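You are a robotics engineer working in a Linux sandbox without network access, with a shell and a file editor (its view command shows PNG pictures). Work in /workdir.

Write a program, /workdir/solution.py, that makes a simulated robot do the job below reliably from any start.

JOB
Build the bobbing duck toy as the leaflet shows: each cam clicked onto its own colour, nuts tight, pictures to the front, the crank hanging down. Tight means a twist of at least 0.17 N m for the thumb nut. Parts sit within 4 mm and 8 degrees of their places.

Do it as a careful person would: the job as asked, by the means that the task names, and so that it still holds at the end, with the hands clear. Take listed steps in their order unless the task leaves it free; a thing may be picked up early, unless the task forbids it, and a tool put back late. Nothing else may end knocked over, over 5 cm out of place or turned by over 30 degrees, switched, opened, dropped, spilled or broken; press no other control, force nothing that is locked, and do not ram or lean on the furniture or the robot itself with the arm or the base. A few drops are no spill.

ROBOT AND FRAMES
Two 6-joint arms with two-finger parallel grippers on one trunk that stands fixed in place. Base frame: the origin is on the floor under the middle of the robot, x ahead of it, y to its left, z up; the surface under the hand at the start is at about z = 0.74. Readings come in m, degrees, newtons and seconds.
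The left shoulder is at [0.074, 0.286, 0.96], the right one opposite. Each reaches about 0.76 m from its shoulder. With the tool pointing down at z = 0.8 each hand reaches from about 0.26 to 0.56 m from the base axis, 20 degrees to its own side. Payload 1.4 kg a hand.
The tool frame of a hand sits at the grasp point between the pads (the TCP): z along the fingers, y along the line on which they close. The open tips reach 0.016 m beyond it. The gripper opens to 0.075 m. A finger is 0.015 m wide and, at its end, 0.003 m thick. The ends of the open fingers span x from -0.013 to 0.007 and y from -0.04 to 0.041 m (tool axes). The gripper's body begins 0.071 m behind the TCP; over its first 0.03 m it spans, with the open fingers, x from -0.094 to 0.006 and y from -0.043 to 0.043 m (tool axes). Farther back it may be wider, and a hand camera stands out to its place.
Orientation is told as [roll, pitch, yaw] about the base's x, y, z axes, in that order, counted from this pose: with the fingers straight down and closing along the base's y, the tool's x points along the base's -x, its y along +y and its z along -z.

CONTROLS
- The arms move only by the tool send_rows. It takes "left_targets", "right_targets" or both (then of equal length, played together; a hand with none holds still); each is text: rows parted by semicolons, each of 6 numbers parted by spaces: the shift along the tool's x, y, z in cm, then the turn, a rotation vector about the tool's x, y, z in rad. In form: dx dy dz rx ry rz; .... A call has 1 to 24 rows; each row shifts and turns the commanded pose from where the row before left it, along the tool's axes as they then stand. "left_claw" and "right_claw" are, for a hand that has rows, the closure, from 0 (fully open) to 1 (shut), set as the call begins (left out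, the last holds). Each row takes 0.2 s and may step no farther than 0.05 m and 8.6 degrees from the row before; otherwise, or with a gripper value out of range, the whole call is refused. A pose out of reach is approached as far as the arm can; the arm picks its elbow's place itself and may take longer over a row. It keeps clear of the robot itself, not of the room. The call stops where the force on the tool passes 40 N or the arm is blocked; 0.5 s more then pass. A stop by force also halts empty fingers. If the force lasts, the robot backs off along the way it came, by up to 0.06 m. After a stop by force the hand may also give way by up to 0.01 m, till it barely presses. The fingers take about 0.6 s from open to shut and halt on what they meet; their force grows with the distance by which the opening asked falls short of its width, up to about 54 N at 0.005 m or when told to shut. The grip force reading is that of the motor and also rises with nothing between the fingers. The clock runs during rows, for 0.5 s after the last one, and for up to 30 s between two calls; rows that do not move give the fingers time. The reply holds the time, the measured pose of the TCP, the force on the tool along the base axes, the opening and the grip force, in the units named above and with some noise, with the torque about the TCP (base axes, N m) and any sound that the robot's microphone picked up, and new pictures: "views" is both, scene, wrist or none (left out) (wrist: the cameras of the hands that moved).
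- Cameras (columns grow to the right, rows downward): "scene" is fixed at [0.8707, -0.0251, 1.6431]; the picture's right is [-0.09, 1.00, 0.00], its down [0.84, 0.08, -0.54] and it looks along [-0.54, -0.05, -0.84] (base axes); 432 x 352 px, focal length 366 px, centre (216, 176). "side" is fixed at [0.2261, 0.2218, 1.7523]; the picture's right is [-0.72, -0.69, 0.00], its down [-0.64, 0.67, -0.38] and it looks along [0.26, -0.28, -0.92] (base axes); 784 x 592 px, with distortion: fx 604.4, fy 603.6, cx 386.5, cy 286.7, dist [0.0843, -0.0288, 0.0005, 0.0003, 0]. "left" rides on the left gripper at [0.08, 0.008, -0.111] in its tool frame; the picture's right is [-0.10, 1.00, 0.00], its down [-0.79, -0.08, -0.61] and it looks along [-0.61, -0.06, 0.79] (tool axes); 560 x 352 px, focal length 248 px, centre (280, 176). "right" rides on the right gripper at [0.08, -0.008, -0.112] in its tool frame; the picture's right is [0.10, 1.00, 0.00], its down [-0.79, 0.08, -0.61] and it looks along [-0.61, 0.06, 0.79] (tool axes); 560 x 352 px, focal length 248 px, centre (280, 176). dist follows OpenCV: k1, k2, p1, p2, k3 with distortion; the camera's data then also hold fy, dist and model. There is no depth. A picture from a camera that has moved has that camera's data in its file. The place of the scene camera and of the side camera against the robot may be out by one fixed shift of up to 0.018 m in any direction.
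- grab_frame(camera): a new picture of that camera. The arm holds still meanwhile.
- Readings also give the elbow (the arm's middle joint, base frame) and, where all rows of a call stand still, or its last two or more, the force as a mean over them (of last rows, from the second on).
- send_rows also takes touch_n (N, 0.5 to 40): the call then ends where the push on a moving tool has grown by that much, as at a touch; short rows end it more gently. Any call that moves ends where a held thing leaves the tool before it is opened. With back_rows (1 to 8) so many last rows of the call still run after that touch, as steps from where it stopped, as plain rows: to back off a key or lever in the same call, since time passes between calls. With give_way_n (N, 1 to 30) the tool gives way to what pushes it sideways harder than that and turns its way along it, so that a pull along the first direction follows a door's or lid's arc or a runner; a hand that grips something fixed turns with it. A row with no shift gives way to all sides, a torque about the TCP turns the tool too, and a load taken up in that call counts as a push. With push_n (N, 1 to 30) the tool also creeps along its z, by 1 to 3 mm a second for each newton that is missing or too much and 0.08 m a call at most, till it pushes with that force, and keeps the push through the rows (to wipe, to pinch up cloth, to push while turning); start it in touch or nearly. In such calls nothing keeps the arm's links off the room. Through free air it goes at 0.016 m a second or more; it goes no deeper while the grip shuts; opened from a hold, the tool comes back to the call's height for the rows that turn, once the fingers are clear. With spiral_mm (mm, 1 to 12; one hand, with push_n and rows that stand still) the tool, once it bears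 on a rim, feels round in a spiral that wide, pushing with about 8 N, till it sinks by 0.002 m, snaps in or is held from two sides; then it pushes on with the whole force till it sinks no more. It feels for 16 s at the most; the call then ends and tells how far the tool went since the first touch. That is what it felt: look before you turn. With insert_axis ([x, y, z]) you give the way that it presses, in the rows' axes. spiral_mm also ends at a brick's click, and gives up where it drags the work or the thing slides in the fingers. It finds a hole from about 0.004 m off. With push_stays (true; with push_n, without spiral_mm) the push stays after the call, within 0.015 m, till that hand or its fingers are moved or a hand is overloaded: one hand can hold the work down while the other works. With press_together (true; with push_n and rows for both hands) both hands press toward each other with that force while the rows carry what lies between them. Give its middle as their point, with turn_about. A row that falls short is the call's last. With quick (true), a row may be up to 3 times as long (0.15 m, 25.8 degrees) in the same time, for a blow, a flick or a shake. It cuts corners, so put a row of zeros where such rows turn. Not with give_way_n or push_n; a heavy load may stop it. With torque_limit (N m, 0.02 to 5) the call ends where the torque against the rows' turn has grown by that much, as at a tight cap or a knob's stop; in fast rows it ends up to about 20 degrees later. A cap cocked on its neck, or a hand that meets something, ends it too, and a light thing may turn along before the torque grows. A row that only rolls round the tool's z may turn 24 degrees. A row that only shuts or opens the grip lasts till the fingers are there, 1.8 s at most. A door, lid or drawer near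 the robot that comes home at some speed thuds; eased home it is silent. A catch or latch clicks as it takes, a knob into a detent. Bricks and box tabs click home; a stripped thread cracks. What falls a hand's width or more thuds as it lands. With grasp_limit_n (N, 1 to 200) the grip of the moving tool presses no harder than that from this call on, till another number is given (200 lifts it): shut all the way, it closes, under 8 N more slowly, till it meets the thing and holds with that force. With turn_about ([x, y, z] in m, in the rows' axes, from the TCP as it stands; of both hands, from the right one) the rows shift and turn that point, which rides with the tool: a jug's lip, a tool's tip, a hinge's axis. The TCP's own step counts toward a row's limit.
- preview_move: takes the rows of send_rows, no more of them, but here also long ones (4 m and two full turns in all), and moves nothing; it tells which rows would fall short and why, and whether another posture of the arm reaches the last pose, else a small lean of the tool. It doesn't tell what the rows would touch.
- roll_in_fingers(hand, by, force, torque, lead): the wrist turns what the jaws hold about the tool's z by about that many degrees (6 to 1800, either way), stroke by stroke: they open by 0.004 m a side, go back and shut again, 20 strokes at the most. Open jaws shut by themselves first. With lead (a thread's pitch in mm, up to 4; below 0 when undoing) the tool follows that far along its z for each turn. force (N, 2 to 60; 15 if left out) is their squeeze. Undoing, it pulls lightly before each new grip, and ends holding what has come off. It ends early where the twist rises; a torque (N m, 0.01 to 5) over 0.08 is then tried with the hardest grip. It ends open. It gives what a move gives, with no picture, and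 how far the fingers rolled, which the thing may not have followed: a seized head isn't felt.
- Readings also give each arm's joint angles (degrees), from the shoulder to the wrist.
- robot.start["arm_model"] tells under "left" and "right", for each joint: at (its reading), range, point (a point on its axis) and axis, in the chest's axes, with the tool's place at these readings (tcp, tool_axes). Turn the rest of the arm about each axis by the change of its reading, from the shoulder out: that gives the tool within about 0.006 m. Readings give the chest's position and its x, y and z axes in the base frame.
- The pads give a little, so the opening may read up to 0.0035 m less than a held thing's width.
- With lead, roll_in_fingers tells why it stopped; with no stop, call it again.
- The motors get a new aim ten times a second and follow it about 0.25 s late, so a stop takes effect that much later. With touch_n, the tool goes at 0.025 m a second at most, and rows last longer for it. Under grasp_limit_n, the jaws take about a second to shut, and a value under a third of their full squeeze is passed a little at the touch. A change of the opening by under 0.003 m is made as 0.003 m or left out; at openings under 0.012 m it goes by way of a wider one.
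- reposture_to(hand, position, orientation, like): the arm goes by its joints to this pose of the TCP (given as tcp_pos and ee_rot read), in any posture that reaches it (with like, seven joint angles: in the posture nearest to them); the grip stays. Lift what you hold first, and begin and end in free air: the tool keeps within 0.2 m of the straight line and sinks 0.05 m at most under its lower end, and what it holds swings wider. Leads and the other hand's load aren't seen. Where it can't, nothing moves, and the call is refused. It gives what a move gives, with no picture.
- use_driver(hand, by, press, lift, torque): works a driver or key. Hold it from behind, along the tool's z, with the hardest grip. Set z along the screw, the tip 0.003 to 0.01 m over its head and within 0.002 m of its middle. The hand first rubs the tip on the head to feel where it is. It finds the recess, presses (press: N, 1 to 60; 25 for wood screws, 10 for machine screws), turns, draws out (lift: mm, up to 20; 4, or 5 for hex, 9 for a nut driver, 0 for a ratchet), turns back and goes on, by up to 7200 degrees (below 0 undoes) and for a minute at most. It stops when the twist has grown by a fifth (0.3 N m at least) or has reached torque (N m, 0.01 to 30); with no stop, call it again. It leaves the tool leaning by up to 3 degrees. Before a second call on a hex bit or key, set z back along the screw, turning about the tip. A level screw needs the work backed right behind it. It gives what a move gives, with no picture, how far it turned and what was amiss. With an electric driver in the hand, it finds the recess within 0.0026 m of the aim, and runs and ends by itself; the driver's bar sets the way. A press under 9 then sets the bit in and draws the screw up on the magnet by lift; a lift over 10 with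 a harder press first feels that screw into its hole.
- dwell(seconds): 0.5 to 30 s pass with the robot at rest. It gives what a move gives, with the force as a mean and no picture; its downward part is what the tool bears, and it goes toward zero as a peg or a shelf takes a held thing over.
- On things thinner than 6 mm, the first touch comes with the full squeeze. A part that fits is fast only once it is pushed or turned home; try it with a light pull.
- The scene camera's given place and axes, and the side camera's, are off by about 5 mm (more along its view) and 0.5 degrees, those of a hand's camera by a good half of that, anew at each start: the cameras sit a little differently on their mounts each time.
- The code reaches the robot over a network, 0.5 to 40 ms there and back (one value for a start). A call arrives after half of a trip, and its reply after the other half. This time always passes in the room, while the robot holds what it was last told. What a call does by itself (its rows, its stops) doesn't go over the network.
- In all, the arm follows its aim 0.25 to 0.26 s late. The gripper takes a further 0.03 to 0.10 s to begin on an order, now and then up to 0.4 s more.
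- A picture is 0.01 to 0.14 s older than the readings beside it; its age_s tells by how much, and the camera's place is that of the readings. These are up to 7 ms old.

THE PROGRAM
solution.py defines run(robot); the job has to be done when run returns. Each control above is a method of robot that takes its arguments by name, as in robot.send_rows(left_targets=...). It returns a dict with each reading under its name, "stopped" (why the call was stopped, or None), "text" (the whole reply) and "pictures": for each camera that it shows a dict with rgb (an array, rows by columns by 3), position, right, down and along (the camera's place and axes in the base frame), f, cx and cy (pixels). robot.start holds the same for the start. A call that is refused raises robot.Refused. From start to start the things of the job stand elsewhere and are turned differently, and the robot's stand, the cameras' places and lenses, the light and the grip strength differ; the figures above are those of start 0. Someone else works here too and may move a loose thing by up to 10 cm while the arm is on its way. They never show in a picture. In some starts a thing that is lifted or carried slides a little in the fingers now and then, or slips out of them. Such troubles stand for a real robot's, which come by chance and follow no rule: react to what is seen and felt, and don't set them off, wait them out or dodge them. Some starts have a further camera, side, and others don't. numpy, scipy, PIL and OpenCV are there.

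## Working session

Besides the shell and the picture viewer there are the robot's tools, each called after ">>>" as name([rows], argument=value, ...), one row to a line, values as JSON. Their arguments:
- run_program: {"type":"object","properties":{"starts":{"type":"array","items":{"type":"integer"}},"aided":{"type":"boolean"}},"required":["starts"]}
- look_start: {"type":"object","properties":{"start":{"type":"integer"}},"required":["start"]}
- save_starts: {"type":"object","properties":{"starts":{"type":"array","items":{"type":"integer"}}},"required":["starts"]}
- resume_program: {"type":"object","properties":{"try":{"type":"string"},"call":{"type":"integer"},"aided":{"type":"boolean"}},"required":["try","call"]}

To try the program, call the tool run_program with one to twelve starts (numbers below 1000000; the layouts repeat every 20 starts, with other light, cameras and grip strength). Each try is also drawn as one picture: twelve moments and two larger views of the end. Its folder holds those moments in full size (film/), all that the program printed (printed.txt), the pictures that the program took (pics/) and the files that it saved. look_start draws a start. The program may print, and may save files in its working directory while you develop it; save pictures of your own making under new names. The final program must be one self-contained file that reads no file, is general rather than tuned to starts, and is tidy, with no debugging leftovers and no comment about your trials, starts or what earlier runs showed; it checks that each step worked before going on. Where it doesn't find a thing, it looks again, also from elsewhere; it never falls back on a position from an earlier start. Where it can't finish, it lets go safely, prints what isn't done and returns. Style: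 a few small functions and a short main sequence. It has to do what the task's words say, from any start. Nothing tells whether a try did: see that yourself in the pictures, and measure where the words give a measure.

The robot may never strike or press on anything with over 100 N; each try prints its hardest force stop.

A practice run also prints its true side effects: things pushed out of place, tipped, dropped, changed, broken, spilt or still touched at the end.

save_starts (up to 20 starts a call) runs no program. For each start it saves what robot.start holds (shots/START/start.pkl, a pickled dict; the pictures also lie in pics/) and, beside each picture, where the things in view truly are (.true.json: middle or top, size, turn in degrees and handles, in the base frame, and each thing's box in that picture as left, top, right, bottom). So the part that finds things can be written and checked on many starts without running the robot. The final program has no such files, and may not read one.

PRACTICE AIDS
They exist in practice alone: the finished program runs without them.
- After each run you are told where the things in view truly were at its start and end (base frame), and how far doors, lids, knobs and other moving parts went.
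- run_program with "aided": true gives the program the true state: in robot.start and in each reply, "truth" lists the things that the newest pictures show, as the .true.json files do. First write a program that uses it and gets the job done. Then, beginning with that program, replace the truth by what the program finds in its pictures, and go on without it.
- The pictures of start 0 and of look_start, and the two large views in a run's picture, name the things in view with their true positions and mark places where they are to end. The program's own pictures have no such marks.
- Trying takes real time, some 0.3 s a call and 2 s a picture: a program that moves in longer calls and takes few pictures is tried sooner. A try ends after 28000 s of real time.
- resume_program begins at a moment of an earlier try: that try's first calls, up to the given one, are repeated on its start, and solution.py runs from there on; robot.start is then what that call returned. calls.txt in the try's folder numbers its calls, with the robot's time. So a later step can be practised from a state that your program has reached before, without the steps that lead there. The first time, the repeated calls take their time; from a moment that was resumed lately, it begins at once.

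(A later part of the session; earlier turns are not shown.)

```bash
cd /workdir && cat src/35_* src/40_* src/45_*
```

```text
# -------------------------------------------------------------------- search

TABLE_X, TABLE_Y = (-215, 215), (-500, 500)


def tint(rgb):
    logs = np.log(np.asarray(rgb, np.float32) + 15)
    return (logs - logs[..., 1:2] * (1, 0.7, 1)).astype(np.float32)


@functools.lru_cache(maxsize=None)
def shades(paint):
    """The tints that a paint shows from shadow to glare."""
    darkest, glares = (0.2, (0, 30, 60, 100, 150)) if paint == "brass" else (0.35, (0, 20))
    return cKDTree([tint(np.minimum(np.multiply(PAINTS[paint], light) + glare, 255))
                    for light in np.geomspace(darkest, 1.7, 20) for glare in glares])


def photo_tints(drawing):
    """The tint of each pixel, less the colour cast that the mat shows."""
    tints = tint(cv2.GaussianBlur(drawing.photo.rgb, None, 0.8))
    mat = (drawing.paints == "mat")[drawing.face]
    return tints - (np.median(tints[mat], axis=0) - tint(PAINTS["mat"])) * (1, 0, 1) if mat.sum() > 3000 else tints


def oddness(drawing, tints, wanted):
    """How unlike the drawn paint each of the wanted pixels looks."""
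    odd = np.zeros((HEIGHT, WIDTH))
    for paint in set(drawing.paints):
        mask = (drawing.paints == paint)[drawing.face] & wanted
        odd[mask] = shades(paint).query(tints[mask])[0]
    return odd


def likeness(drawing, body):
    """The share of a body's pixels that have the colour that is drawn there."""
    inside = cv2.erode(drawing.mask(body.name).astype(np.uint8), np.ones((3, 3))) > 0
    return (oddness(drawing, photo_tints(drawing), inside)[inside] < 0.2).sum() / (inside.sum() + 1)


def unexplained(drawing, shape, wanted):
    """The wanted pixels that the drawing does not explain, and those of them that have one of a shape's paints."""
    tints = photo_tints(drawing)
    odd = oddness(drawing, tints, wanted)
    mask = cv2.morphologyEx((odd > 0.16).astype(np.uint8), cv2.MORPH_OPEN, np.ones((4, 4))) > 0
    own = np.zeros_like(mask)
    own[mask] = np.min([shades(paint).query(tints[mask])[0] for paint in set(shape.paints) - {"hole"}], axis=0) < 0.15
    return mask, own


@functools.lru_cache(maxsize=None)
def resting_poses(shape):
    """The ways in which a shape can lie on a level top, with its middle over the origin."""
    poses, points = [], cloud_of(shape)
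    for rotation in [np.eye(3), turn(X, 180)] + [turn(axis, sign * 90) for axis in (X, Y) for sign in (1, -1)]:
        turned = points @ rotation.T
        middle, lowest = turned.mean(0), turned[:, 2].min()
        feet = turned[turned[:, 2] < lowest + 0.005 * np.linalg.norm(np.ptp(points, axis=0)), :2] - middle[:2]
        if min(feet.max(0).min(), -feet.min(0).max()) > 0.11 * (middle[2] - lowest):
            poses.append(pose(-np.r_[middle[:2], lowest], rotation))
    return poses


def silhouette(photo, shape, place, scale):
    """The shape's outline in a scaled photo, as a small picture with a border, and where its corner lies."""
    pixels = photo.project(apply(place, shape.corners)).clip(-WIDTH, 2 * WIDTH) * scale
    corner = np.floor(pixels.min(0)).astype(int) - 3
    picture = np.zeros(np.ceil(pixels.max(0) - corner + 4).astype(int)[::-1], np.uint8)
    spots = np.round((pixels - corner) * 16).astype(np.int32)
    for loops in shape.loops:
        cv2.fillPoly(picture, [spots[loop] for loop in loops], 1, shift=4)
    return picture, corner


def match_blob(drawing, shape, evidence, blob, level):
    """Scores and poses in which a shape, resting at a level, would cover a blob best."""
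    photo, size = drawing.photo, np.linalg.norm(np.ptp(shape.corners, axis=0))
    left, top, width, height = blob
    centre = np.array([left + width / 2, top + height / 2])
    scale = min(1.0, 45 * np.linalg.norm(photo.on_level(centre, level) - photo.pose[:3, 3]) / (size * photo.focal))
    border = 160
    small = np.pad(cv2.resize(evidence, None, fx=scale, fy=scale, interpolation=cv2.INTER_AREA), border)
    reach = int(min(max(width, height) * scale / 2 + 4, 40))
    matches = []
    for rest, yaw in itertools.product(resting_poses(shape), range(0, 360, 10)):
        middle = level + apply(rest, shape.corners)[:, 2].max() / 2
        place = pose((*photo.on_level(centre, middle)[:2], level), turn(Z, yaw)) @ rest
        picture, corner = silhouette(photo, shape, place, scale)
        template = (1.4 * picture - 0.4 * cv2.dilate(picture, np.ones((5, 5)))).astype(np.float32)
        u, v = (corner + border - reach).clip(0)
        window = small[v:v + len(picture) + 2 * reach, u:u + picture.shape[1] + 2 * reach]
        if min(np.subtract(window.shape, picture.shape)) >= 0:
            _, score, _, spot = cv2.minMaxLoc(cv2.matchTemplate(window, template, cv2.TM_CCORR))
            shift = photo.on_level(centre + (np.add(spot, (u, v)) - border - corner) / scale, middle) - photo.on_level(centre, middle)
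            matches.append((score / scale ** 2, shifted(place, shift)))
    return sorted(matches, key=lambda match: -match[0])


def sightings(drawing, shape):
    """For each patch of the shape's colours that the drawing does not explain: the likeliest poses."""
    photo = drawing.photo
    hidden = cv2.dilate((drawing.paints == "finger")[drawing.face].astype(np.uint8), np.ones((9, 9))) > 0
    mask, own = unexplained(drawing, shape, ~hidden)
    evidence = np.where(hidden, 0, 1.6 * mask + 0.4 * own - 1).astype(np.float32)
    near_own = cv2.dilate(cv2.morphologyEx(own.astype(np.uint8), cv2.MORPH_OPEN, np.ones((3, 3))), np.ones((9, 9)))
    _, _, boxes, centres = cv2.connectedComponentsWithStats(near_own * mask)
    smallest = np.prod(np.sort(np.ptp(shape.corners, axis=0))[:2])
    for box, centre in sorted(zip(boxes[1:], centres[1:]), key=lambda pair: -pair[0][4]):
        nearness = drawing.nearness[int(centre[1]), int(centre[0])]
        ground = apply(photo.pose, photo.rays(centre) / nearness) if nearness > 0 else photo.on_level(centre, -3)
        distance = apply(inverse(photo.pose), ground)[2]
        on_table = TABLE_X[0] < ground[0] < TABLE_X[1] and TABLE_Y[0] < ground[1] < TABLE_Y[1] and distance > 0
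        if on_table and box[4] * (distance / photo.focal) ** 2 > 0.35 * smallest:
            matches = []
            for level in {round(ground[2]), 0} if ground[2] > 1 else {round(ground[2])}:
                matches += match_blob(drawing, shape, evidence, box[:4], level)
            yield distinct(shape, sorted(matches, key=lambda match: -match[0]))


def distinct(shape, matches, count=4):
    """The best few poses that differ in where they put the shape's surface."""
    kept, trees = [], []
    for score, place in matches[:40]:
        points = apply(place, cloud_of(shape))
        if score > 0.6 * matches[0][0] > 0 and len(kept) < count and all(tree.query(points)[0].max() > 4 for tree in trees):
            kept.append((score, place))
            trees.append(cKDTree(points))
    return kept
# ---------------------------------------------------------------- kinematics

POINTING_DOWN = np.diag([-1.0, 1.0, -1.0])
UPPER_ARM, FOREARM, FOREARM_BEND = 264.0, np.hypot(245, 60), np.arctan2(60, 245)
WRIST_LINK, WRIST_IN_TOOL = 74.1, np.array([-44.0, 0.0, -166.2])
LOWER_LIMITS = np.radians([-140, -85, 34, -85, -85, -115])
UPPER_LIMITS = np.radians([140, 115, 172, 85, 85, 115])
ROW_UNITS, ROW_RESOLUTION = np.repeat([10.0, 1.0], 3), np.repeat([100, 10000], 3)
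SIDE = {"left": 1, "right": -1}


def arm_root(hand):
    return np.array([60.0, 300.0 * SIDE[hand], 960.0])


def forward(hand, joints):
    """The tool's pose in the base frame, and its six-by-six Jacobian."""
    links = ((0, 0, 0), (20, 0, 0), (0, 0, UPPER_ARM), (245, 0, 60), (0, 0, -WRIST_LINK), (0, 0, 0))
    angles = joints - np.radians([0, 0, 90, 90, 0, 0])
    frame, points, axes = pose(arm_root(hand)), [], []
    for link, axis, angle in zip(links, (Z, Y, Y, Y, X, Z), angles):
        frame = frame @ pose(link, turn(axis, np.degrees(angle)))
        points.append(frame[:3, 3])
        axes.append(frame[:3, :3] @ axis)
    tool = frame @ pose(rotation=POINTING_DOWN) @ pose(-WRIST_IN_TOOL)
    return tool, np.r_[np.cross(axes, tool[:3, 3] - points).T, np.transpose(axes)]


def joints_for(hand, tool):
    """The joint angles for one pose of the tool or for many; a stretched elbow where it is out of reach."""
    axes = tool[..., :3, :3]
    x, y, z = (axes @ WRIST_IN_TOOL + tool[..., :3, 3] - arm_root(hand)).T
    swing = np.arctan2(y, x)
    first, second, third = np.swapaxes((axes @ POINTING_DOWN).T, 0, 1)
    ahead, aside = np.cos(swing) * first + np.sin(swing) * second, np.cos(swing) * second - np.sin(swing) * first
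    pitch, lean, roll = np.arctan2(ahead[2], third[2]), -np.arcsin(aside[2].clip(-1, 1)), np.arctan2(aside[0], aside[1])
    out, up = np.hypot(x, y) - 20 + WRIST_LINK * np.sin(pitch), z + WRIST_LINK * np.cos(pitch)
    bend = np.arccos(np.clip((out ** 2 + up ** 2 - UPPER_ARM ** 2 - FOREARM ** 2) / (2 * UPPER_ARM * FOREARM), -1, 1))
    shoulder = np.arctan2(out, up) - np.arctan2(FOREARM * np.sin(bend), UPPER_ARM + FOREARM * np.cos(bend))
    elbow = bend + FOREARM_BEND
    return np.array([swing, shoulder, elbow, pitch + np.pi - shoulder - elbow, lean, roll]).T


def joint_leeway(joints):
    """How many degrees the joint nearest to its limit has left; those of an opening elbow count for little."""
    return np.degrees(np.minimum((joints - LOWER_LIMITS) * (1, 1, 0.3, 1, 1, 1), UPPER_LIMITS - joints).min(-1))


def raised(hand, joints, height):
    """Joint angles that hold the tool higher, and otherwise as nearly the same as their limits allow."""
    target = shifted(forward(hand, joints)[0], height * Z)
    exact = joints_for(hand, target)
    joints = exact.clip(LOWER_LIMITS, UPPER_LIMITS)
    weights = np.array([0.2, 0.2, 1, 60, 60, 60])
    for _ in range(0 if joint_leeway(exact) >= 0 else 5):
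        place, jacobian = forward(hand, joints)
        miss = np.r_[target[:3, 3] - place[:3, 3], rotvec(target[:3, :3] @ place[:3, :3].T)]
        joints = joints + lsq_linear(np.r_[jacobian * weights[:, None], 10 * np.eye(6)], np.r_[miss * weights, np.zeros(6)],
                                     (LOWER_LIMITS - joints, UPPER_LIMITS - joints), "bvls").x
    return joints


def read_joints(hand, reply):
    """The joint angles, from all the readings that tell of them."""
    side = SIDE[hand]
    told = np.radians(np.delete(reply[f"{hand}_joint angles"], 2) - np.array([0, 0, 0, 0, 90, 0]))
    joints = told * [-side, 1, 1, 1, side, side]
    tool, jacobian = forward(hand, joints)
    rotation = Rotation.from_euler("xyz", reply[f"{hand}_ee_rot"], degrees=True).as_matrix() @ POINTING_DOWN
    miss = np.r_[np.multiply(reply[f"{hand}_tcp_pos"], 1000) - tool[:3, 3], rotvec(rotation @ tool[:3, :3].T)]
    weights = np.r_[np.full(3, 1 / 0.1), np.full(3, 1 / 0.001)]
    rows = np.r_[jacobian * weights[:, None], np.eye(6) / 0.001]
    return joints + np.linalg.lstsq(rows, np.r_[miss * weights, np.zeros(6)], rcond=None)[0]


def rows_text(command, poses):
    """The rows that lead the commanded pose through the poses, and the pose that they leave it in."""
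    rows = []
    for place in poses:
        digits = difference(command, place) / ROW_UNITS * ROW_RESOLUTION
        step = np.round(digits) * (np.abs(digits).max() > 1) / ROW_RESOLUTION
        command = nudged(command, step * ROW_UNITS)
        rows.append(" ".join(f"{value:.4f}" for value in step))
    return "; ".join(rows), command


def joint_steps(start, end, degrees=3.0):
    count = int(np.degrees(np.linalg.norm((end - start) * (1, 1, 1, 0.8, 0.6, 0.5))) / degrees) + 1
    return list(np.linspace(start, end, count + 1)[1:])


def row_share(hand, start, end):
    """How much of a row's length it takes to get from some joint angles to others."""
    step = difference(forward(hand, start)[0], forward(hand, end)[0])
    return max(np.linalg.norm(step[:3]) / 42, np.degrees(np.linalg.norm(step[3:])) / 7.5)


def thinned(hand, path, corners):
    """The path without its start, in rows of a fair length that keep its corners."""
    rows = [path[0]]
    for i, joints in enumerate(path[1:], 1):
        if row_share(hand, rows[-1], joints) > 0.5 or i in corners or i == len(path) - 1:
            rows += [joints] * (1 + (i in corners))
    return rows[1:]
# --------------------------------------------------------------------- hands

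FRICTION_BAND = np.radians([0.3, 0.62, 0.36, 0.24, 0.26, 0.24])
BACKLASH = np.radians([0.1, 0, 0, 0, 0.03, 0])
FLEX = np.array([0.05, 0.05, 0.05, 0.09, 0.09, 0.09])
STIFFNESS = 1000 * np.array([80, 80, 80, 10, 10, 10])
STILL = np.radians(0.02)
JOINT_ERRORS = np.radians([0.4, 0.4, 0.5, 2.5, 1.5, 2.5])
SHOULDER_PLAY = np.radians([0, 1.2, 0, 0, 0, 0])


class Trouble(Exception):
    """A step did not work out."""


class Calibration:
    """A Kalman filter for the errors of both arms' joint readings, for how each arm stands, and for where the kit lies.

    An arm stands so that its errors cancel where the tool is held straight ahead of the shoulder.
    """

    def __init__(self):
        self.kit = pose((400, 0, MAT_HEIGHT))
        self.spots = {side: pose((430, 300 * SIDE[side], 1000)) for side in SIDE}
        self.columns = {"left": np.arange(12), "right": np.arange(12, 24)}
        self.offsets, self.footings, spreads = {}, {}, []
        for side, spot in self.spots.items():
            jacobian = forward(side, joints_for(side, spot @ pose(rotation=POINTING_DOWN)))[1]
            tie = -np.r_[jacobian[:3], np.outer(Y, SHOULDER_PLAY > 0)]
            self.offsets[side], self.footings[side] = SHOULDER_PLAY, nudged(spot, tie @ SHOULDER_PLAY)
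            root = np.r_[np.eye(6), tie] * JOINT_ERRORS
            spreads.append(root @ root.T + block_diag(np.zeros((6, 6)), covariance(1, 0.2)))
        self.spread = block_diag(*spreads, np.diag(np.square([40, 40, 2, np.radians(3)])))

    def frame(self, side):
        """The base frame as an arm has it, in the kit frame."""
        return inverse(self.kit) @ self.footings[side] @ inverse(self.spots[side])

    def tool(self, side, joints):
        return self.frame(side) @ forward(side, joints + self.offsets[side])[0]

    def joints(self, side, tool):
        return joints_for(side, inverse(self.frame(side)) @ tool) - self.offsets[side]

    def slopes(self, side, joints):
        """How the tool's pose, in its own axes, changes with each of the unknowns."""
        place, jacobian = forward(side, joints + self.offsets[side])
        slopes = np.zeros((6, len(self.spread)))
        slopes[:, self.columns[side]] = np.c_[np.kron(np.eye(2), place[:3, :3].T) @ jacobian, lever(inverse(place) @ self.spots[side])]
        slopes[:, -4:] = -lever(inverse(self.frame(side) @ place))[:, [0, 1, 2, 5]]
        return slopes

    def tool_spread(self, side, joints):
        slopes = self.slopes(side, joints)
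        return slopes @ self.spread @ slopes.T

    def moved(self, side, change):
        columns = self.columns[side][:6]
        self.spread[columns, columns] += np.radians(0.13) ** 2 * min(np.linalg.norm(change), 1) + np.radians(0.015) ** 2

    def update(self, side, joints, tool, doubt):
        spread = self.tool_spread(side, joints)
        gain = self.spread @ self.slopes(side, joints).T @ inverse(spread)
        step = gain @ difference(self.tool(side, joints), tool)
        self.spread = self.spread - gain @ (spread - doubt) @ gain.T
        self.kit = nudged(self.kit, np.r_[step[-4:-1], 0, 0, step[-1]])
        for name, columns in self.columns.items():
            self.offsets[name] = self.offsets[name] + step[columns[:6]]
            self.footings[name] = nudged(self.footings[name], step[columns[6:]])
        self.offsets[side] = self.offsets[side] + self.joints(side, tool) - joints


def between(start, end, count):
    """Poses at even steps along the straight way from one pose to another."""
    step = difference(start, end)
    return [nudged(start, step * part) for part in np.arange(1, count + 1) / count]


class Hand:
    """One arm: it moves its tool through the kit frame, allowing for the friction of its joints."""

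    def __init__(self, robot, side, calibration):
        self.robot, self.side, self.calibration = robot, side, calibration
        self.sag = np.zeros(6)
        self.held, self.grasp, self.first_grasp, self.held_width = None, None, None, 0.0
        self.heard, self.twist = "", 0.0
        self.joints = read_joints(side, robot.start)
        self.read(robot.start)
        picture = robot.start["pictures"][side]
        axes = Rotation.from_matrix(np.c_[picture["right"], picture["down"], picture["along"]]).as_matrix()
        self.mount = inverse(forward(side, self.joints)[0]) @ pose(np.multiply(picture["position"], 1000), axes)
        self.mount_spread = covariance(2.5, 0.2)
        self.take_up_command()

    def read(self, reply, aim=None):
        motors = read_joints(self.side, reply)
        if aim is not None:
            strain = aim - self.sag - motors
            motors = motors - FLEX * (strain - strain.clip(-FRICTION_BAND, FRICTION_BAND))
        joints = np.clip(self.joints, motors - BACKLASH, motors + BACKLASH)
        self.calibration.moved(self.side, joints - self.joints)
        self.joints, self.width = joints, 1000 * reply[f"{self.side}_gripper_width"]
        self.reply = reply
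        self.heard += "".join(line for line in reply["text"].splitlines() if line.startswith("heard"))
        if self.held:
            self.held.pose = self.tool() @ inverse(self.grasp)

    def tool(self):
        return self.calibration.tool(self.side, self.joints)

    def joints_at(self, tool):
        return self.calibration.joints(self.side, tool)

    def leeway(self, tool):
        return joint_leeway(self.joints_at(tool))

    def allowed(self, tool, points):
        """Whether the robot, going by its own readings, sees points of the hand clear of its stand."""
        x, _, z = apply(forward(self.side, self.joints_at(tool) + self.sag)[0], points).T
        return not ((x < SHELF_FRONT + 6) & (z < SHELF_TOP + 3)).any()

    def take_up_command(self):
        """Sets the commanded pose to the one that holds the arm where it is."""
        self.aim = self.joints + self.sag
        self.command = forward(self.side, self.aim)[0]
        angles = Rotation.from_matrix(self.command[:3, :3] @ POINTING_DOWN).as_euler("xyz", degrees=True)
        self.read(self.robot.reposture_to(hand=self.side, position=list(self.command[:3, 3] / 1000), orientation=list(angles)))

    def send(self, aims, **options):
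        """Plays joint aims as rows; false if the robot stopped on the way."""
        length = 3 if options.get("quick") else 1
        aims = [part for a, b in zip([self.aim, *aims], aims)
                for part in np.linspace(a, b, int(row_share(self.side, a, b) / length) + 2)[1:]]
        for first in range(0, len(aims), 24):
            rows, command = rows_text(self.command, [forward(self.side, aim)[0] for aim in aims[first:first + 24]])
            reply = self.robot.send_rows(**{f"{self.side}_targets": rows}, **options)
            self.twist = reply[f"{self.side}_wrist_torque"][2]
            if reply["stopped"] or "out of reach" in reply["text"]:
                self.read(reply)
                self.take_up_command()
                self.check_hold()
                return False
            self.aim, self.command = aims[:first + 24][-1], command
            self.read(reply, self.aim)
            self.check_hold()
        return True

    def check_hold(self):
        if self.held and self.width < 0.25 * self.held_width:
            part, self.held = self.held, None
            part.lose()
            raise Trouble(f"the {part.name} slipped out of the fingers")

    def lead(self, change, share=1.0):
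        """How far ahead of the joints the aim has to be to keep them moving that way."""
        return self.sag + share * FRICTION_BAND * np.sign(change) * (np.abs(change) > STILL)

    def follow(self, path, weight=0.0, **options):
        """Moves through joint angles, bearing down with some newtons."""
        changes = np.diff([self.joints, *path], axis=0)
        aims = [(self.joints, self.lead(changes[0], 0.6))] if len(path) > 1 else []
        aims += [(joints, self.lead(change)) for joints, change in zip(path, changes)]
        return self.send([joints + lead + self.strain(joints, -weight * Z, PAD) for joints, lead in aims], **options)

    def line(self, target, step=15.0, **options):
        shift, angle = np.linalg.norm(difference(self.tool(), target).reshape(2, 3), axis=1)
        count = int(max(shift / step, np.degrees(angle) / min(step, 6))) + 1
        return self.follow([self.joints_at(tool) for tool in between(self.tool(), target, count)], **options)

    def miss(self, target, tip):
        """How far the tool is from a target: at a point that it carries, and in degrees."""
        tool = self.tool()
        return apply(target, tip) - apply(tool, tip), np.degrees(rotvec(target[:3, :3] @ tool[:3, :3].T))

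    def strain(self, joints, force, tip):
        """How far the aim has to lie beyond the joints for a point to push with a force."""
        place, jacobian = forward(self.side, joints + self.calibration.offsets[self.side])
        slopes = jacobian[:3] + np.cross(jacobian[3:].T, place[:3, :3] @ tip).T
        return slopes.T @ self.calibration.kit[:3, :3] @ force * (1 + FLEX) / STIFFNESS

    def push(self, target, force, tip, **options):
        """Aims at a target, and so far beyond it that a point would push there with a force."""
        aim = self.joints_at(target) + self.sag + self.strain(self.joints, force, tip)
        return self.send(list(np.linspace(self.aim, aim, 4)[1:]), **options)

    def relax(self):
        self.send([self.joints + self.sag])

    def settle(self, target, tip=PAD, within=0.9, tries=6):
        """Closes in on a target in free air, and learns meanwhile how far the arm sags."""
        for _ in range(tries):
            shift, angles = self.miss(target, tip)
            if np.linalg.norm(shift * (1, 1, 0.5)) < within and np.linalg.norm(angles) < 0.6 * within:
                return True
            before, wanted = self.joints, self.joints_at(target)
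            change = (wanted - before) * (np.abs(wanted - before) > 0.3 * FRICTION_BAND)
            self.follow([before + change])
            self.sag += 0.35 * (before + change - self.joints).clip(-FRICTION_BAND, FRICTION_BAND) * (change != 0)
        return False

    def cloud(self):
        """Points all over the gripper and what it holds."""
        points = gripper_cloud(round(self.width))
        return np.r_[points, apply(inverse(self.grasp), cloud_of(self.held.shape))] if self.held else points

    def set_opening(self, opening, **options):
        self.send([self.joints + self.sag] * 3, **{f"{self.side}_claw": float(np.clip(1 - opening / FULL_OPENING, 0, 1))}, **options)

    def hold(self, part, planned):
        """Notes how a part sits between the shut fingers: as it was seen, but squared up and centred by the pads."""
        step = difference(planned @ pose(PAD), inverse(part.pose) @ self.tool() @ pose(PAD)) * (1, 0, 1, 0, 1, 0)
        self.held, self.grasp = part, nudged(planned @ pose(PAD), step) @ pose(-PAD)
        self.first_grasp, self.held_width = self.grasp, self.width

    def bodies(self):
        tool = self.tool()
        fingers = [Body(f"finger {self.side} {sign}", shape, tool @ pose(sign * self.width / 2 * Y)) for sign, shape in FINGERS.items()]
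        return [Body(f"palm {self.side}", PALM, tool), *fingers]
```

```bash
cd /workdir && cat src/50_* src/60_* src/65_*
```

```text
# ------------------------------------------------------------------ planning

MAP_CORNER, MAP_SIZE = np.array([-400, -600]), (800, 1200)
MARGINS = (0, 1, 2, 3, 5, 7, 10, 14)
ROOMY = MARGINS[-1]
WAYS_OUT = [Z] + [turn(Z, heading) @ turn(Y, lean) @ Z for lean in (25, 50) for heading in range(0, 360, 45)]


@functools.lru_cache(maxsize=None)
def gripper_cloud(opening):
    fingers = [cloud_of(FINGERS[side]) + side * opening / 2 * Y for side in FINGERS]
    return np.concatenate(fingers + [PALM.cloud(7), WRIST.cloud(9)])


def upward_faces(bodies):
    """The faces that look up, from the lowest to the highest: height, outline on the map and paint."""
    faces = []
    for body in bodies:
        corners = apply(body.pose, body.shape.corners)
        for i in np.flatnonzero(body.shape.normals @ body.pose[2, :3] > 0.05):
            loop = corners[body.shape.loops[i][0]]
            outline = np.round((loop[:, :2] - MAP_CORNER)[:, ::-1] * 16).astype(np.int32)
            faces.append((loop[:, 2].max(), outline, body.shape.paints[i]))
    return sorted(faces, key=lambda face: face[0])


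class Relief:
    """The height of whatever stands on the table, to keep a hand that comes from above clear of it."""

    def __init__(self, bodies):
        heights = np.zeros(MAP_SIZE, np.float32)
        for height, outline, _ in upward_faces(bodies):
            cv2.fillPoly(heights, [outline], float(height), shift=4)
        self.layers = {margin: cv2.dilate(heights, cv2.getStructuringElement(cv2.MORPH_ELLIPSE, (2 * margin + 1,) * 2))
                       + margin for margin in MARGINS}

    def cells(self, points):
        return np.ravel_multi_index(np.round(points[:, :2] - MAP_CORNER).astype(int).T, MAP_SIZE, mode="clip")

    def shortfall(self, points, margin):
        """How much higher the points would have to be to keep that margin."""
        return (self.layers[margin].take(self.cells(points)) - points[:, 2]).max()

    def clearance(self, points):
        if points[:, 2].min() < 0:
            return -1
        cells = self.cells(points)
        return max(itertools.takewhile(lambda margin: (self.layers[margin].take(cells) <= points[:, 2]).all(), MARGINS), default=-1)
# --------------------------------------------------------------------- bench

ON_THE_MAT = covariance((1.5, 1.5, 0.1), (0.05, 0.05, 0.6))
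RESTING = covariance((1.5, 1.5, 0.1), (0.25, 0.25, 3))
DISTURBED = covariance((5, 5, 1.5), (4, 4, 10))
HELD = covariance((0.5, 0.15, 0.5), (0.4, 0.8, 0.4))
ROLLED = covariance(0, (0, 1.5, 0))
SLIPPED = covariance((3, 0.3, 3), (0.7, 8, 0.7))
LOST = covariance(8, (3.5, 3.5, 2))


def greenness(rgb):
    rgb = np.asarray(rgb, np.float32)
    return np.clip(np.log((rgb[..., 1] + 10) / (rgb[..., 0] + 10)) / 0.2, -1, 1)


def upper_hull(heights):
    """The lowest curve that bends only downwards and lies over all the heights."""
    index = np.arange(len(heights))
    hull = np.array(heights, float)
    for i, j in itertools.combinations(index, 2):
        hull[i:j + 1] = np.maximum(hull[i:j + 1], np.interp(index[i:j + 1], (i, j), (heights[i], heights[j])))
    return hull


class Bench:
    """The two hands and what is known of the things before them."""

    def __init__(self, robot):
        self.calibration = Calibration()
        self.hands = [Hand(robot, side, self.calibration) for side in SIDE]
        self.mat = Body("mat", Shape().box(np.mean(MAT_X), 0, np.ptp(MAT_X), np.ptp(MAT_Y), -3, 0, "mat"), np.eye(4))
        self.racks = Body("racks", racks_shape(), np.eye(4))
        self.leaflet = Body("leaflet", Shape().box(300, 0, 180, 500, 0, 80, "card").box(315, 0, 150, 500, 80, 320, "card"), np.eye(4))
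        self.base = Body("base", base_shape(), np.eye(4))
        self.parts = kit_parts(self.base)

    def bodies(self):
        return [self.mat, self.racks, self.base] + [part for part in self.parts if part.pose is not None]

    def relief(self, *without):
        shelf = Body("shelf", shelf_shape(), inverse(self.calibration.kit))
        return Relief([body for body in self.bodies() + [self.leaflet, shelf] if body not in without])

    def mounted(self):
        return [part for part in self.parts if part.mounted]

    def holder(self, part):
        return next((hand for hand in self.hands if hand.held is part), None)

    def riders(self, body):
        return [rider for part in self.mounted() if part.parent is body for rider in (part, *self.riders(part))]

    def move(self, body, place):
        change = place @ inverse(body.pose)
        for mover in (body, *self.riders(body)):
            mover.pose = change @ mover.pose

    def shaft_angle(self, shaft):
        return np.degrees(rotvec(inverse(self.base.pose) @ shaft.pose)[1])

    def turn_shaft(self, shaft, degrees):
        self.move(shaft, pose(shaft.pose[:3, 3], self.base.pose[:3, :3] @ turn(Y, degrees)))

    # Looking

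    def photo(self, hand):
        hand.send([hand.aim], views="wrist")
        return Photo(hand.reply["pictures"][hand.side], hand.tool() @ hand.mount)

    def fit_mount(self, hand, photo):
        """Finds from the fingers in a photo how the camera sits on the hand."""
        gripper = hand.bodies()
        before, guess = photo.pose, Guess(photo, hand.mount_spread)
        if View(photo, self.bodies() + gripper).fit([guess], gripper[1:], 0.6, 3):
            hand.mount, hand.mount_spread = hand.mount @ inverse(before) @ photo.pose, guess.doubt * 4
        photo.pose = hand.tool() @ hand.mount

    def orient(self, hand, photo, lost=False):
        """Finds from a photo where the hand and the toy are, searching ever more widely."""
        gripper = hand.bodies()
        view = View(photo, self.bodies() + gripper)
        riders = [photo, *gripper[1:]] + ([hand.held] if hand.held else [])
        near = self.calibration.tool_spread(hand.side, hand.joints)
        far = about(pose(hand.tool()[2, 3] * Z), LOST)
        for tool_spread, base_spread, tries in ((near, ON_THE_MAT, 2), (near, 100 * ON_THE_MAT, 4), (far, ON_THE_MAT, 12))[2 * lost:]:
            tool = Guess(gripper[0], tool_spread, riders)
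            if view.fit([tool, Guess(self.base, base_spread, self.mounted())], [self.mat, self.racks, self.base], 0.72, tries):
                self.calibration.update(hand.side, hand.joints, gripper[0].pose, tool.doubt)
                return view
        raise Trouble(f"the {hand.side} camera does not make out the kit")

    def look(self, hand):
        view = self.orient(hand, self.photo(hand))
        if hand.held:
            self.check_grasp(hand, view)
        return view

    def check_grasp(self, hand, view):
        """Finds the held part between the fingers, where it may have slid."""
        part, pads, before = hand.held, hand.first_grasp @ pose(PAD), hand.grasp
        part.pose = hand.tool() @ inverse(hand.first_grasp)
        guess = Guess(part, about(pads, HELD) + ROLLED * (part.kind in ("cam", "shaft")))
        if not view.fit([guess], [part], 0.6) or guess.surprise() > 6:
            part.pose = hand.tool() @ inverse(hand.first_grasp)
            if not view.fit([Guess(part, about(pads, SLIPPED))], [part], 0.6, 8) and likeness(view.drawing, part) < 0.7:
                self.find_grasp(hand, view)
            hand.first_grasp = inverse(part.pose) @ hand.tool()
        hand.grasp = inverse(part.pose) @ hand.tool()
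        shift, angle = np.linalg.norm(difference(before @ pose(PAD), hand.grasp @ pose(PAD)).reshape(2, 3), axis=1)
        if shift > 4 or np.degrees(angle) > 6:
            raise Trouble(f"the {part.name} has slid in the fingers")

    def find_grasp(self, hand, view):
        """Finds a part that has swung round between the pads."""
        part, best = hand.held, (0, None)
        for angle in range(0, 360, 15):
            grasp = hand.first_grasp @ tilted(PAD, angle)
            part.pose = hand.tool() @ inverse(grasp)
            if view.fit([Guess(part, about(grasp @ pose(PAD), 2 * SLIPPED))], [part], 0.55, 2):
                best = max(best, (view.share(part) + 0.3 * likeness(view.drawing, part), part.pose), key=lambda pair: pair[0])
        if best[0] < 0.75:
            raise Trouble(f"the {part.name} is not seen between the fingers")
        part.pose = best[1]

    def confirm(self, view, part, *spreads):
        """Fits a part to a view; false if it is not about where it was thought to be."""
        for spread in spreads or (level(part, RESTING), level(part, DISTURBED)):
            guess = Guess(part, spread, self.riders(part))
            before = guess.state()
            if view.fit([guess], [part], 0.6, 3) and likeness(view.drawing, part) > 0.4:
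                return True
            guess.restore(before)
        return False

    def find_turn(self, view, shaft):
        """Finds how far the shaft has turned in its bearings, by the edges that turn with it."""
        angles, scores = np.arange(-42, 43, 3), []
        for angle in angles:
            self.turn_shaft(shaft, angle)
            view.redraw()
            sets = [Edges(view.drawing, body, 1, 1.5) for body in (shaft, *self.riders(shaft))]
            response = np.concatenate([edges.response[np.abs(edges.slopes(shaft.pose)[:, 4]) > 3, 2] for edges in sets])
            scores.append((response / (response + 15) - 0.3).sum() - abs(angle) / 20)
        weights = np.exp((scores - np.max(scores)) / 1.5) * (np.abs(angles - angles[np.argmax(scores)]) < 7)
        angle = np.average(angles, weights=weights)
        self.turn_shaft(shaft, angle)
        return angle

    def find_shaft(self, view, shaft):
        self.confirm(view, shaft, covariance((0.4, 0.8, 0.1), (0.05, 5, 0.2)))
        self.find_turn(view, shaft)
        self.confirm(view, shaft, covariance((0.3, 0.6, 0.1), (0.05, 2, 0.2)))

    def search(self, view, part):
        """Looks all over a view for a part; what lay where it was thought to be is forgotten if it is found."""
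        before = part.pose
        view.bodies = [body for body in view.bodies if body is not part]
        view.redraw()
        candidates = [place for matches in sightings(view.drawing, part.shape) for _, place in matches]
        view.bodies.append(part)
        best = 0, before
        for part.pose in candidates:
            if view.fit([Guess(part, level(part, 4 * RESTING))], [part], 0.65) and likeness(view.drawing, part) > 0.5:
                best = max(best, (view.share(part) + 0.05 * (part.pose[2, 2] > 0.9), part.pose), key=lambda pair: pair[0])
        part.pose = best[1]
        view.bodies = [body for body in view.bodies if body.pose is not None]
        view.redraw()
        return best[0] > 0

    def match_mat(self, hand, photo):
        """Moves a photo's pose over the table to where the green of the mat matches best."""
        cell = 4
        spots = np.moveaxis(np.mgrid[-400:400:cell, -600:600:cell, 0:1], 0, -1)[:, :, 0]
        pixels = photo.project(spots)
        seen = (apply(inverse(photo.pose), spots)[..., 2] > NEAR) & (np.abs(pixels - photo.centre) < photo.centre).all(-1)
        ground = greenness(photo.colours(pixels)) * seen * (Drawing(photo, hand.bodies()).face_at(pixels) == 0)
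        plan = np.full(MAP_SIZE, -1, np.float32)
        for _, outline, paint in upward_faces(self.bodies()):
            cv2.fillPoly(plan, [outline], float(greenness(PAINTS[paint])), shift=4)
        plan = plan[::cell, ::cell]
        plan[np.abs(spots[..., 0] + 10) > 200] = plan[np.abs(spots[..., 1]) > 430] = 0
        padded = np.pad(ground.astype(np.float32), 60)
        matches = []
        for yaw in range(-30, 31, 2):
            turned = cv2.warpAffine(plan, cv2.getRotationMatrix2D((150, 100), yaw, 1), plan.shape[::-1])
            _, score, _, (j, i) = cv2.minMaxLoc(cv2.matchTemplate(padded, turned, cv2.TM_CCORR))
            matches.append((score, (i - 60) * cell, (j - 60) * cell, yaw))
        _, x, y, yaw = max(matches)
        return pose((x, y, 0), turn(Z, yaw))

    def find_kit(self, hand):
        """Finds the kit in this hand's camera, from one place after another."""
        for x, y in ((320, 150), (300, 60), (340, 250), (280, 200)):
            place = pose((x, y * SIDE[hand.side], 950), turn(Y, -8) @ POINTING_DOWN)
            hand.follow(joint_steps(hand.joints, joints_for(hand.side, place)))
            photo = self.photo(hand)
            self.fit_mount(hand, photo)
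            tool = inverse(self.match_mat(hand, photo)) @ hand.tool()
            self.calibration.update(hand.side, hand.joints, tool, self.calibration.tool_spread(hand.side, hand.joints) * 0.9)
            photo.pose = hand.tool() @ hand.mount
            with contextlib.suppress(Trouble):
                return self.orient(hand, photo, lost=True)
        raise Trouble("the kit was not found")

    # Moving

    def way_out(self, hand, tool, relief):
        """The nearest pose with room all round, along a straight way that never gets tighter."""
        points = apply(tool, hand.cloud())
        first = relief.clearance(points)
        best, shift = (first, 0), np.zeros(3)
        for direction in WAYS_OUT:
            room = first
            for distance in range(5, 200, 5):
                cost = distance * (1 if direction is Z else 1.6)
                before, room = room, relief.clearance(points + distance * direction)
                if (ROOMY, -cost) <= best or room < before or hand.leeway(shifted(tool, distance * direction)) < -1:
                    break
                if (room, -cost) > best:
                    best, shift = (room, -cost), distance * direction
        return shifted(tool, shift)

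    def way_over(self, hand, start, end, relief):
        """Joint angles that lead up from the start, over everything in between, and down to the end."""
        route = [start] + joint_steps(start, end, 1.5)
        lifts = np.zeros(len(route))
        for _ in range(6):
            path = [raised(hand.side, joints, lift) for joints, lift in zip(route, lifts)]
            short = [relief.shortfall(apply(self.calibration.tool(hand.side, joints), hand.cloud()), ROOMY) for joints in path]
            if max(short) < 1:
                break
            lifts = upper_hull(lifts + np.maximum(short, 0))
        rise, sink = ([raised(hand.side, route[k], lift) for lift in np.arange(0, lifts[k], 15)] for k in (0, -1))
        return rise + path + sink[::-1], (len(rise), len(rise) + len(path) - 1)

    def travel(self, hand, joints, relief):
        """Moves out of where the hand is, and over everything to the joint angles."""
        out = self.way_out(hand, hand.tool(), relief)
        leaving = [hand.joints] + [hand.joints_at(tool) for tool in between(hand.tool(), out, 8)]
        path, corners = self.way_over(hand, leaving[-1], joints, relief)
        corners = [len(leaving) + i for i in (0, *corners)]
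        if not hand.follow(thinned(hand.side, leaving + path, corners)):
            raise Trouble(f"the {hand.side} arm was stopped: {hand.reply['stopped'] or 'out of reach'}")

    def come_near(self, hand, target):
        """Brings a hand to the nearest roomy place by a target, and tells where that lies from the target."""
        for other in self.hands:
            if other is not hand:
                self.park(other)
        relief = self.relief(hand.held)
        roomy = self.way_out(hand, target, relief)
        self.travel(hand, hand.joints_at(roomy), relief)
        return (roomy - target)[:3, 3]

    def park(self, hand):
        rest = joints_for(hand.side, pose((300, 420 * SIDE[hand.side], 990), turn(Y, -10) @ POINTING_DOWN))
        if np.abs(hand.joints - rest).max() > 0.1:
            self.travel(hand, rest, self.relief(hand.held))
# --------------------------------------------------------------------- plans

PARTING = 5.0
ANGLES = range(0, 360, 10)
SPOTS = ((-90, -165), (60, -165), (110, 15), (-135, 0), (-140, 160), (0, 150), (-100, -280), (30, -280))


def opening_for(width):
    return min(width + 14, 66)


class Place:
    """Where a part is to be put: a pose that rides on a body, and how far the part slides in there."""

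    def __init__(self, body, offset, depth, merit=1.0):
        self.body, self.offset, self.depth, self.merit = body, offset, depth, merit

    def pose(self, height=0.0, aside=(0, 0)):
        return self.body.pose @ pose((*aside, height)) @ self.offset

    def height(self, part):
        return (inverse(self.body.pose) @ part.pose)[2, 3] - self.offset[2, 3]


def goals(part):
    """Where a part is let go: cards before the toy are only set in, leaning away from it, and nuts on their thread."""
    if part.kind in ("bulrush", "frog"):
        return [Place(part.parent, part.goal @ pose(height * Z) @ tilted(-TAB * Z, -lean), TAB - height, merit)
                for height, lean, merit in ((6, 3, 1.0), (8, 7, 0.8), (10, 10, 0.5))]
    short = THREAD * (part.kind == "nut")
    return [Place(part.parent, shifted(home, short * Z), part.depth - short) for home in part.homes()]


class Plan:
    """One way to carry a part: the hand, its pose on the part as it shuts and as it holds, the width, and the place."""

    def __init__(self, hand, approach, grasp, width, place):
        self.hand, self.approach, self.grasp, self.width, self.place = hand, approach, grasp, width, place


class Planner:
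    """Rates all the ways in which either hand can hold a part, and finds a way for it to its goal."""

    def __init__(self, bench, part, grips=None):
        self.bench, self.part, self.holder = bench, part, bench.holder(part)
        self.surroundings = bench.relief(part)
        rings = [(self.holder.grasp, self.holder.held_width + 1, 0, 0)] if self.holder else []
        for (rank, (point, closing, width)), sign, shallow in itertools.product(enumerate(grips or part.grips), (1, -1), (0, 3.5)):
            across = sign * np.array(closing, float)
            along = (across * across[2] - Z) / np.linalg.norm(across * across[2] - Z)
            grasp = pose(point, np.c_[np.cross(across, along), across, along]) @ pose(-PAD)
            rings.append((grasp, width, 2 * min(rank, 3) * (part.kind != "nut") + 1.5 * shallow, shallow))
        grasps = [(grasp @ tilted(PAD, angle) @ pose(-shallow * Z), width, cost)
                  for grasp, width, cost, shallow in rings for angle in ANGLES]
        self.grasps, self.widths, self.costs = (np.array(column) for column in zip(*grasps))

    def rate(self, place, opening, rise):
        """For each hand and grasp, how much reach and room there is with the part in a pose; nought for none."""
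        tools = place @ self.grasps
        leeway = np.min([[hand.leeway(shifted(tools, lift * Z)) for hand in self.bench.hands] for lift in (0, rise)], axis=0)
        possible = (leeway > 0) & (tools[:, 2, 2] < -0.45)
        room = np.zeros(possible.shape)
        for i in np.flatnonzero(possible.any(0)):
            points = gripper_cloud(round(opening(self.widths[i])))
            room[:, i] = self.surroundings.clearance(apply(tools[i], points))
            if room[0, i] >= 1 and (self.bench.calibration.kit @ tools[i])[0, 3] < SHELF_FRONT + 200:
                room[:, i] *= [hand.allowed(tools[i], points) for hand in self.bench.hands]
        lean = np.degrees(np.arccos(-tools[:, 2, 2].clip(-1, 1)))
        return (20 + leeway.clip(0, 8) + 1.5 * room.clip(0, 5) - 0.06 * lean - self.costs) * (possible & (room >= 1))

    def rate_taking(self, place):
        return self.rate(place, opening_for, 25)

    def rate_putting(self, place):
        rating = place.merit * self.rate(place.pose(), lambda width: width + PARTING, place.depth + 8)
        for tilt in (-20, 10) if self.part.kind == "cam" and place.depth else ():
            tools = place.body.pose @ pose(rotation=turn(Y, tilt)) @ pose((place.depth + 5) * Z) @ place.offset @ self.grasps
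            rating *= np.where([hand.leeway(tools) > 0 for hand in self.bench.hands], 1, 0.3)
        return rating

    def rate_dropping(self, place):
        """As for putting, but a stout part may also be let go leaning by one step of the grasps' angles."""
        ratings = self.rate_putting(place).reshape(2, -1, len(ANGLES))
        leaning = np.maximum(np.roll(ratings, 1, 2), np.roll(ratings, -1, 2)) * 0.5 * (self.part.kind in ("cam", "duck"))
        return np.maximum(ratings, leaning).reshape(2, -1)

    def stops(self):
        """The places where the part could be put down to take it anew."""
        for spot, rest, yaw in itertools.product(SPOTS, resting_poses(self.part.shape), range(0, 360, 30)):
            place = Place(self.bench.mat, pose((*spot, 0), turn(Z, yaw)) @ rest, 0)
            if self.surroundings.clearance(apply(place.pose(20), cloud_of(self.part.shape)) * (1, 1, 0) + 14 * Z) >= ROOMY:
                yield place

    def plan(self):
        """The first move of the shortest way to the goal."""
        skews = [tilted((33, 0, 3), degrees) for degrees in ((0, 3, 6, 9) if self.part.kind == "deck" else (0,))]
        starts = np.array([self.rate_taking(self.part.pose @ skew) * 0.85 ** i for i, skew in enumerate(skews)])
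        if self.holder:
            starts[:] = 0
            starts[0, self.bench.hands.index(self.holder), 0] = 40
        start = starts.max(0)
        ends = [(place, self.rate_putting(place)) for place in goals(self.part)]
        stops = None
        for _ in range(4):
            ratings = np.array([np.minimum(start, rating) * (1 + 0.001 * (start + rating)) for _, rating in ends])
            if ratings.max() > 0:
                end, hand, i = np.unravel_index(ratings.argmax(), ratings.shape)
                approach = skews[starts[:, hand, i].argmax()] @ self.grasps[i]
                return Plan(self.bench.hands[hand], approach, self.grasps[i], self.widths[i], ends[end][0])
            if stops is None:
                stops = [(place, self.rate_taking(place.pose()), self.rate_dropping(place)) for place in self.stops()]
            if not stops:
                break
            onward = np.max([rating for _, rating in ends], axis=0)
            ends = [(place, np.minimum(putting, np.minimum(taking, onward).max())) for place, taking, putting in stops]
        raise Trouble(f"no way was found to carry the {self.part.name}")
```

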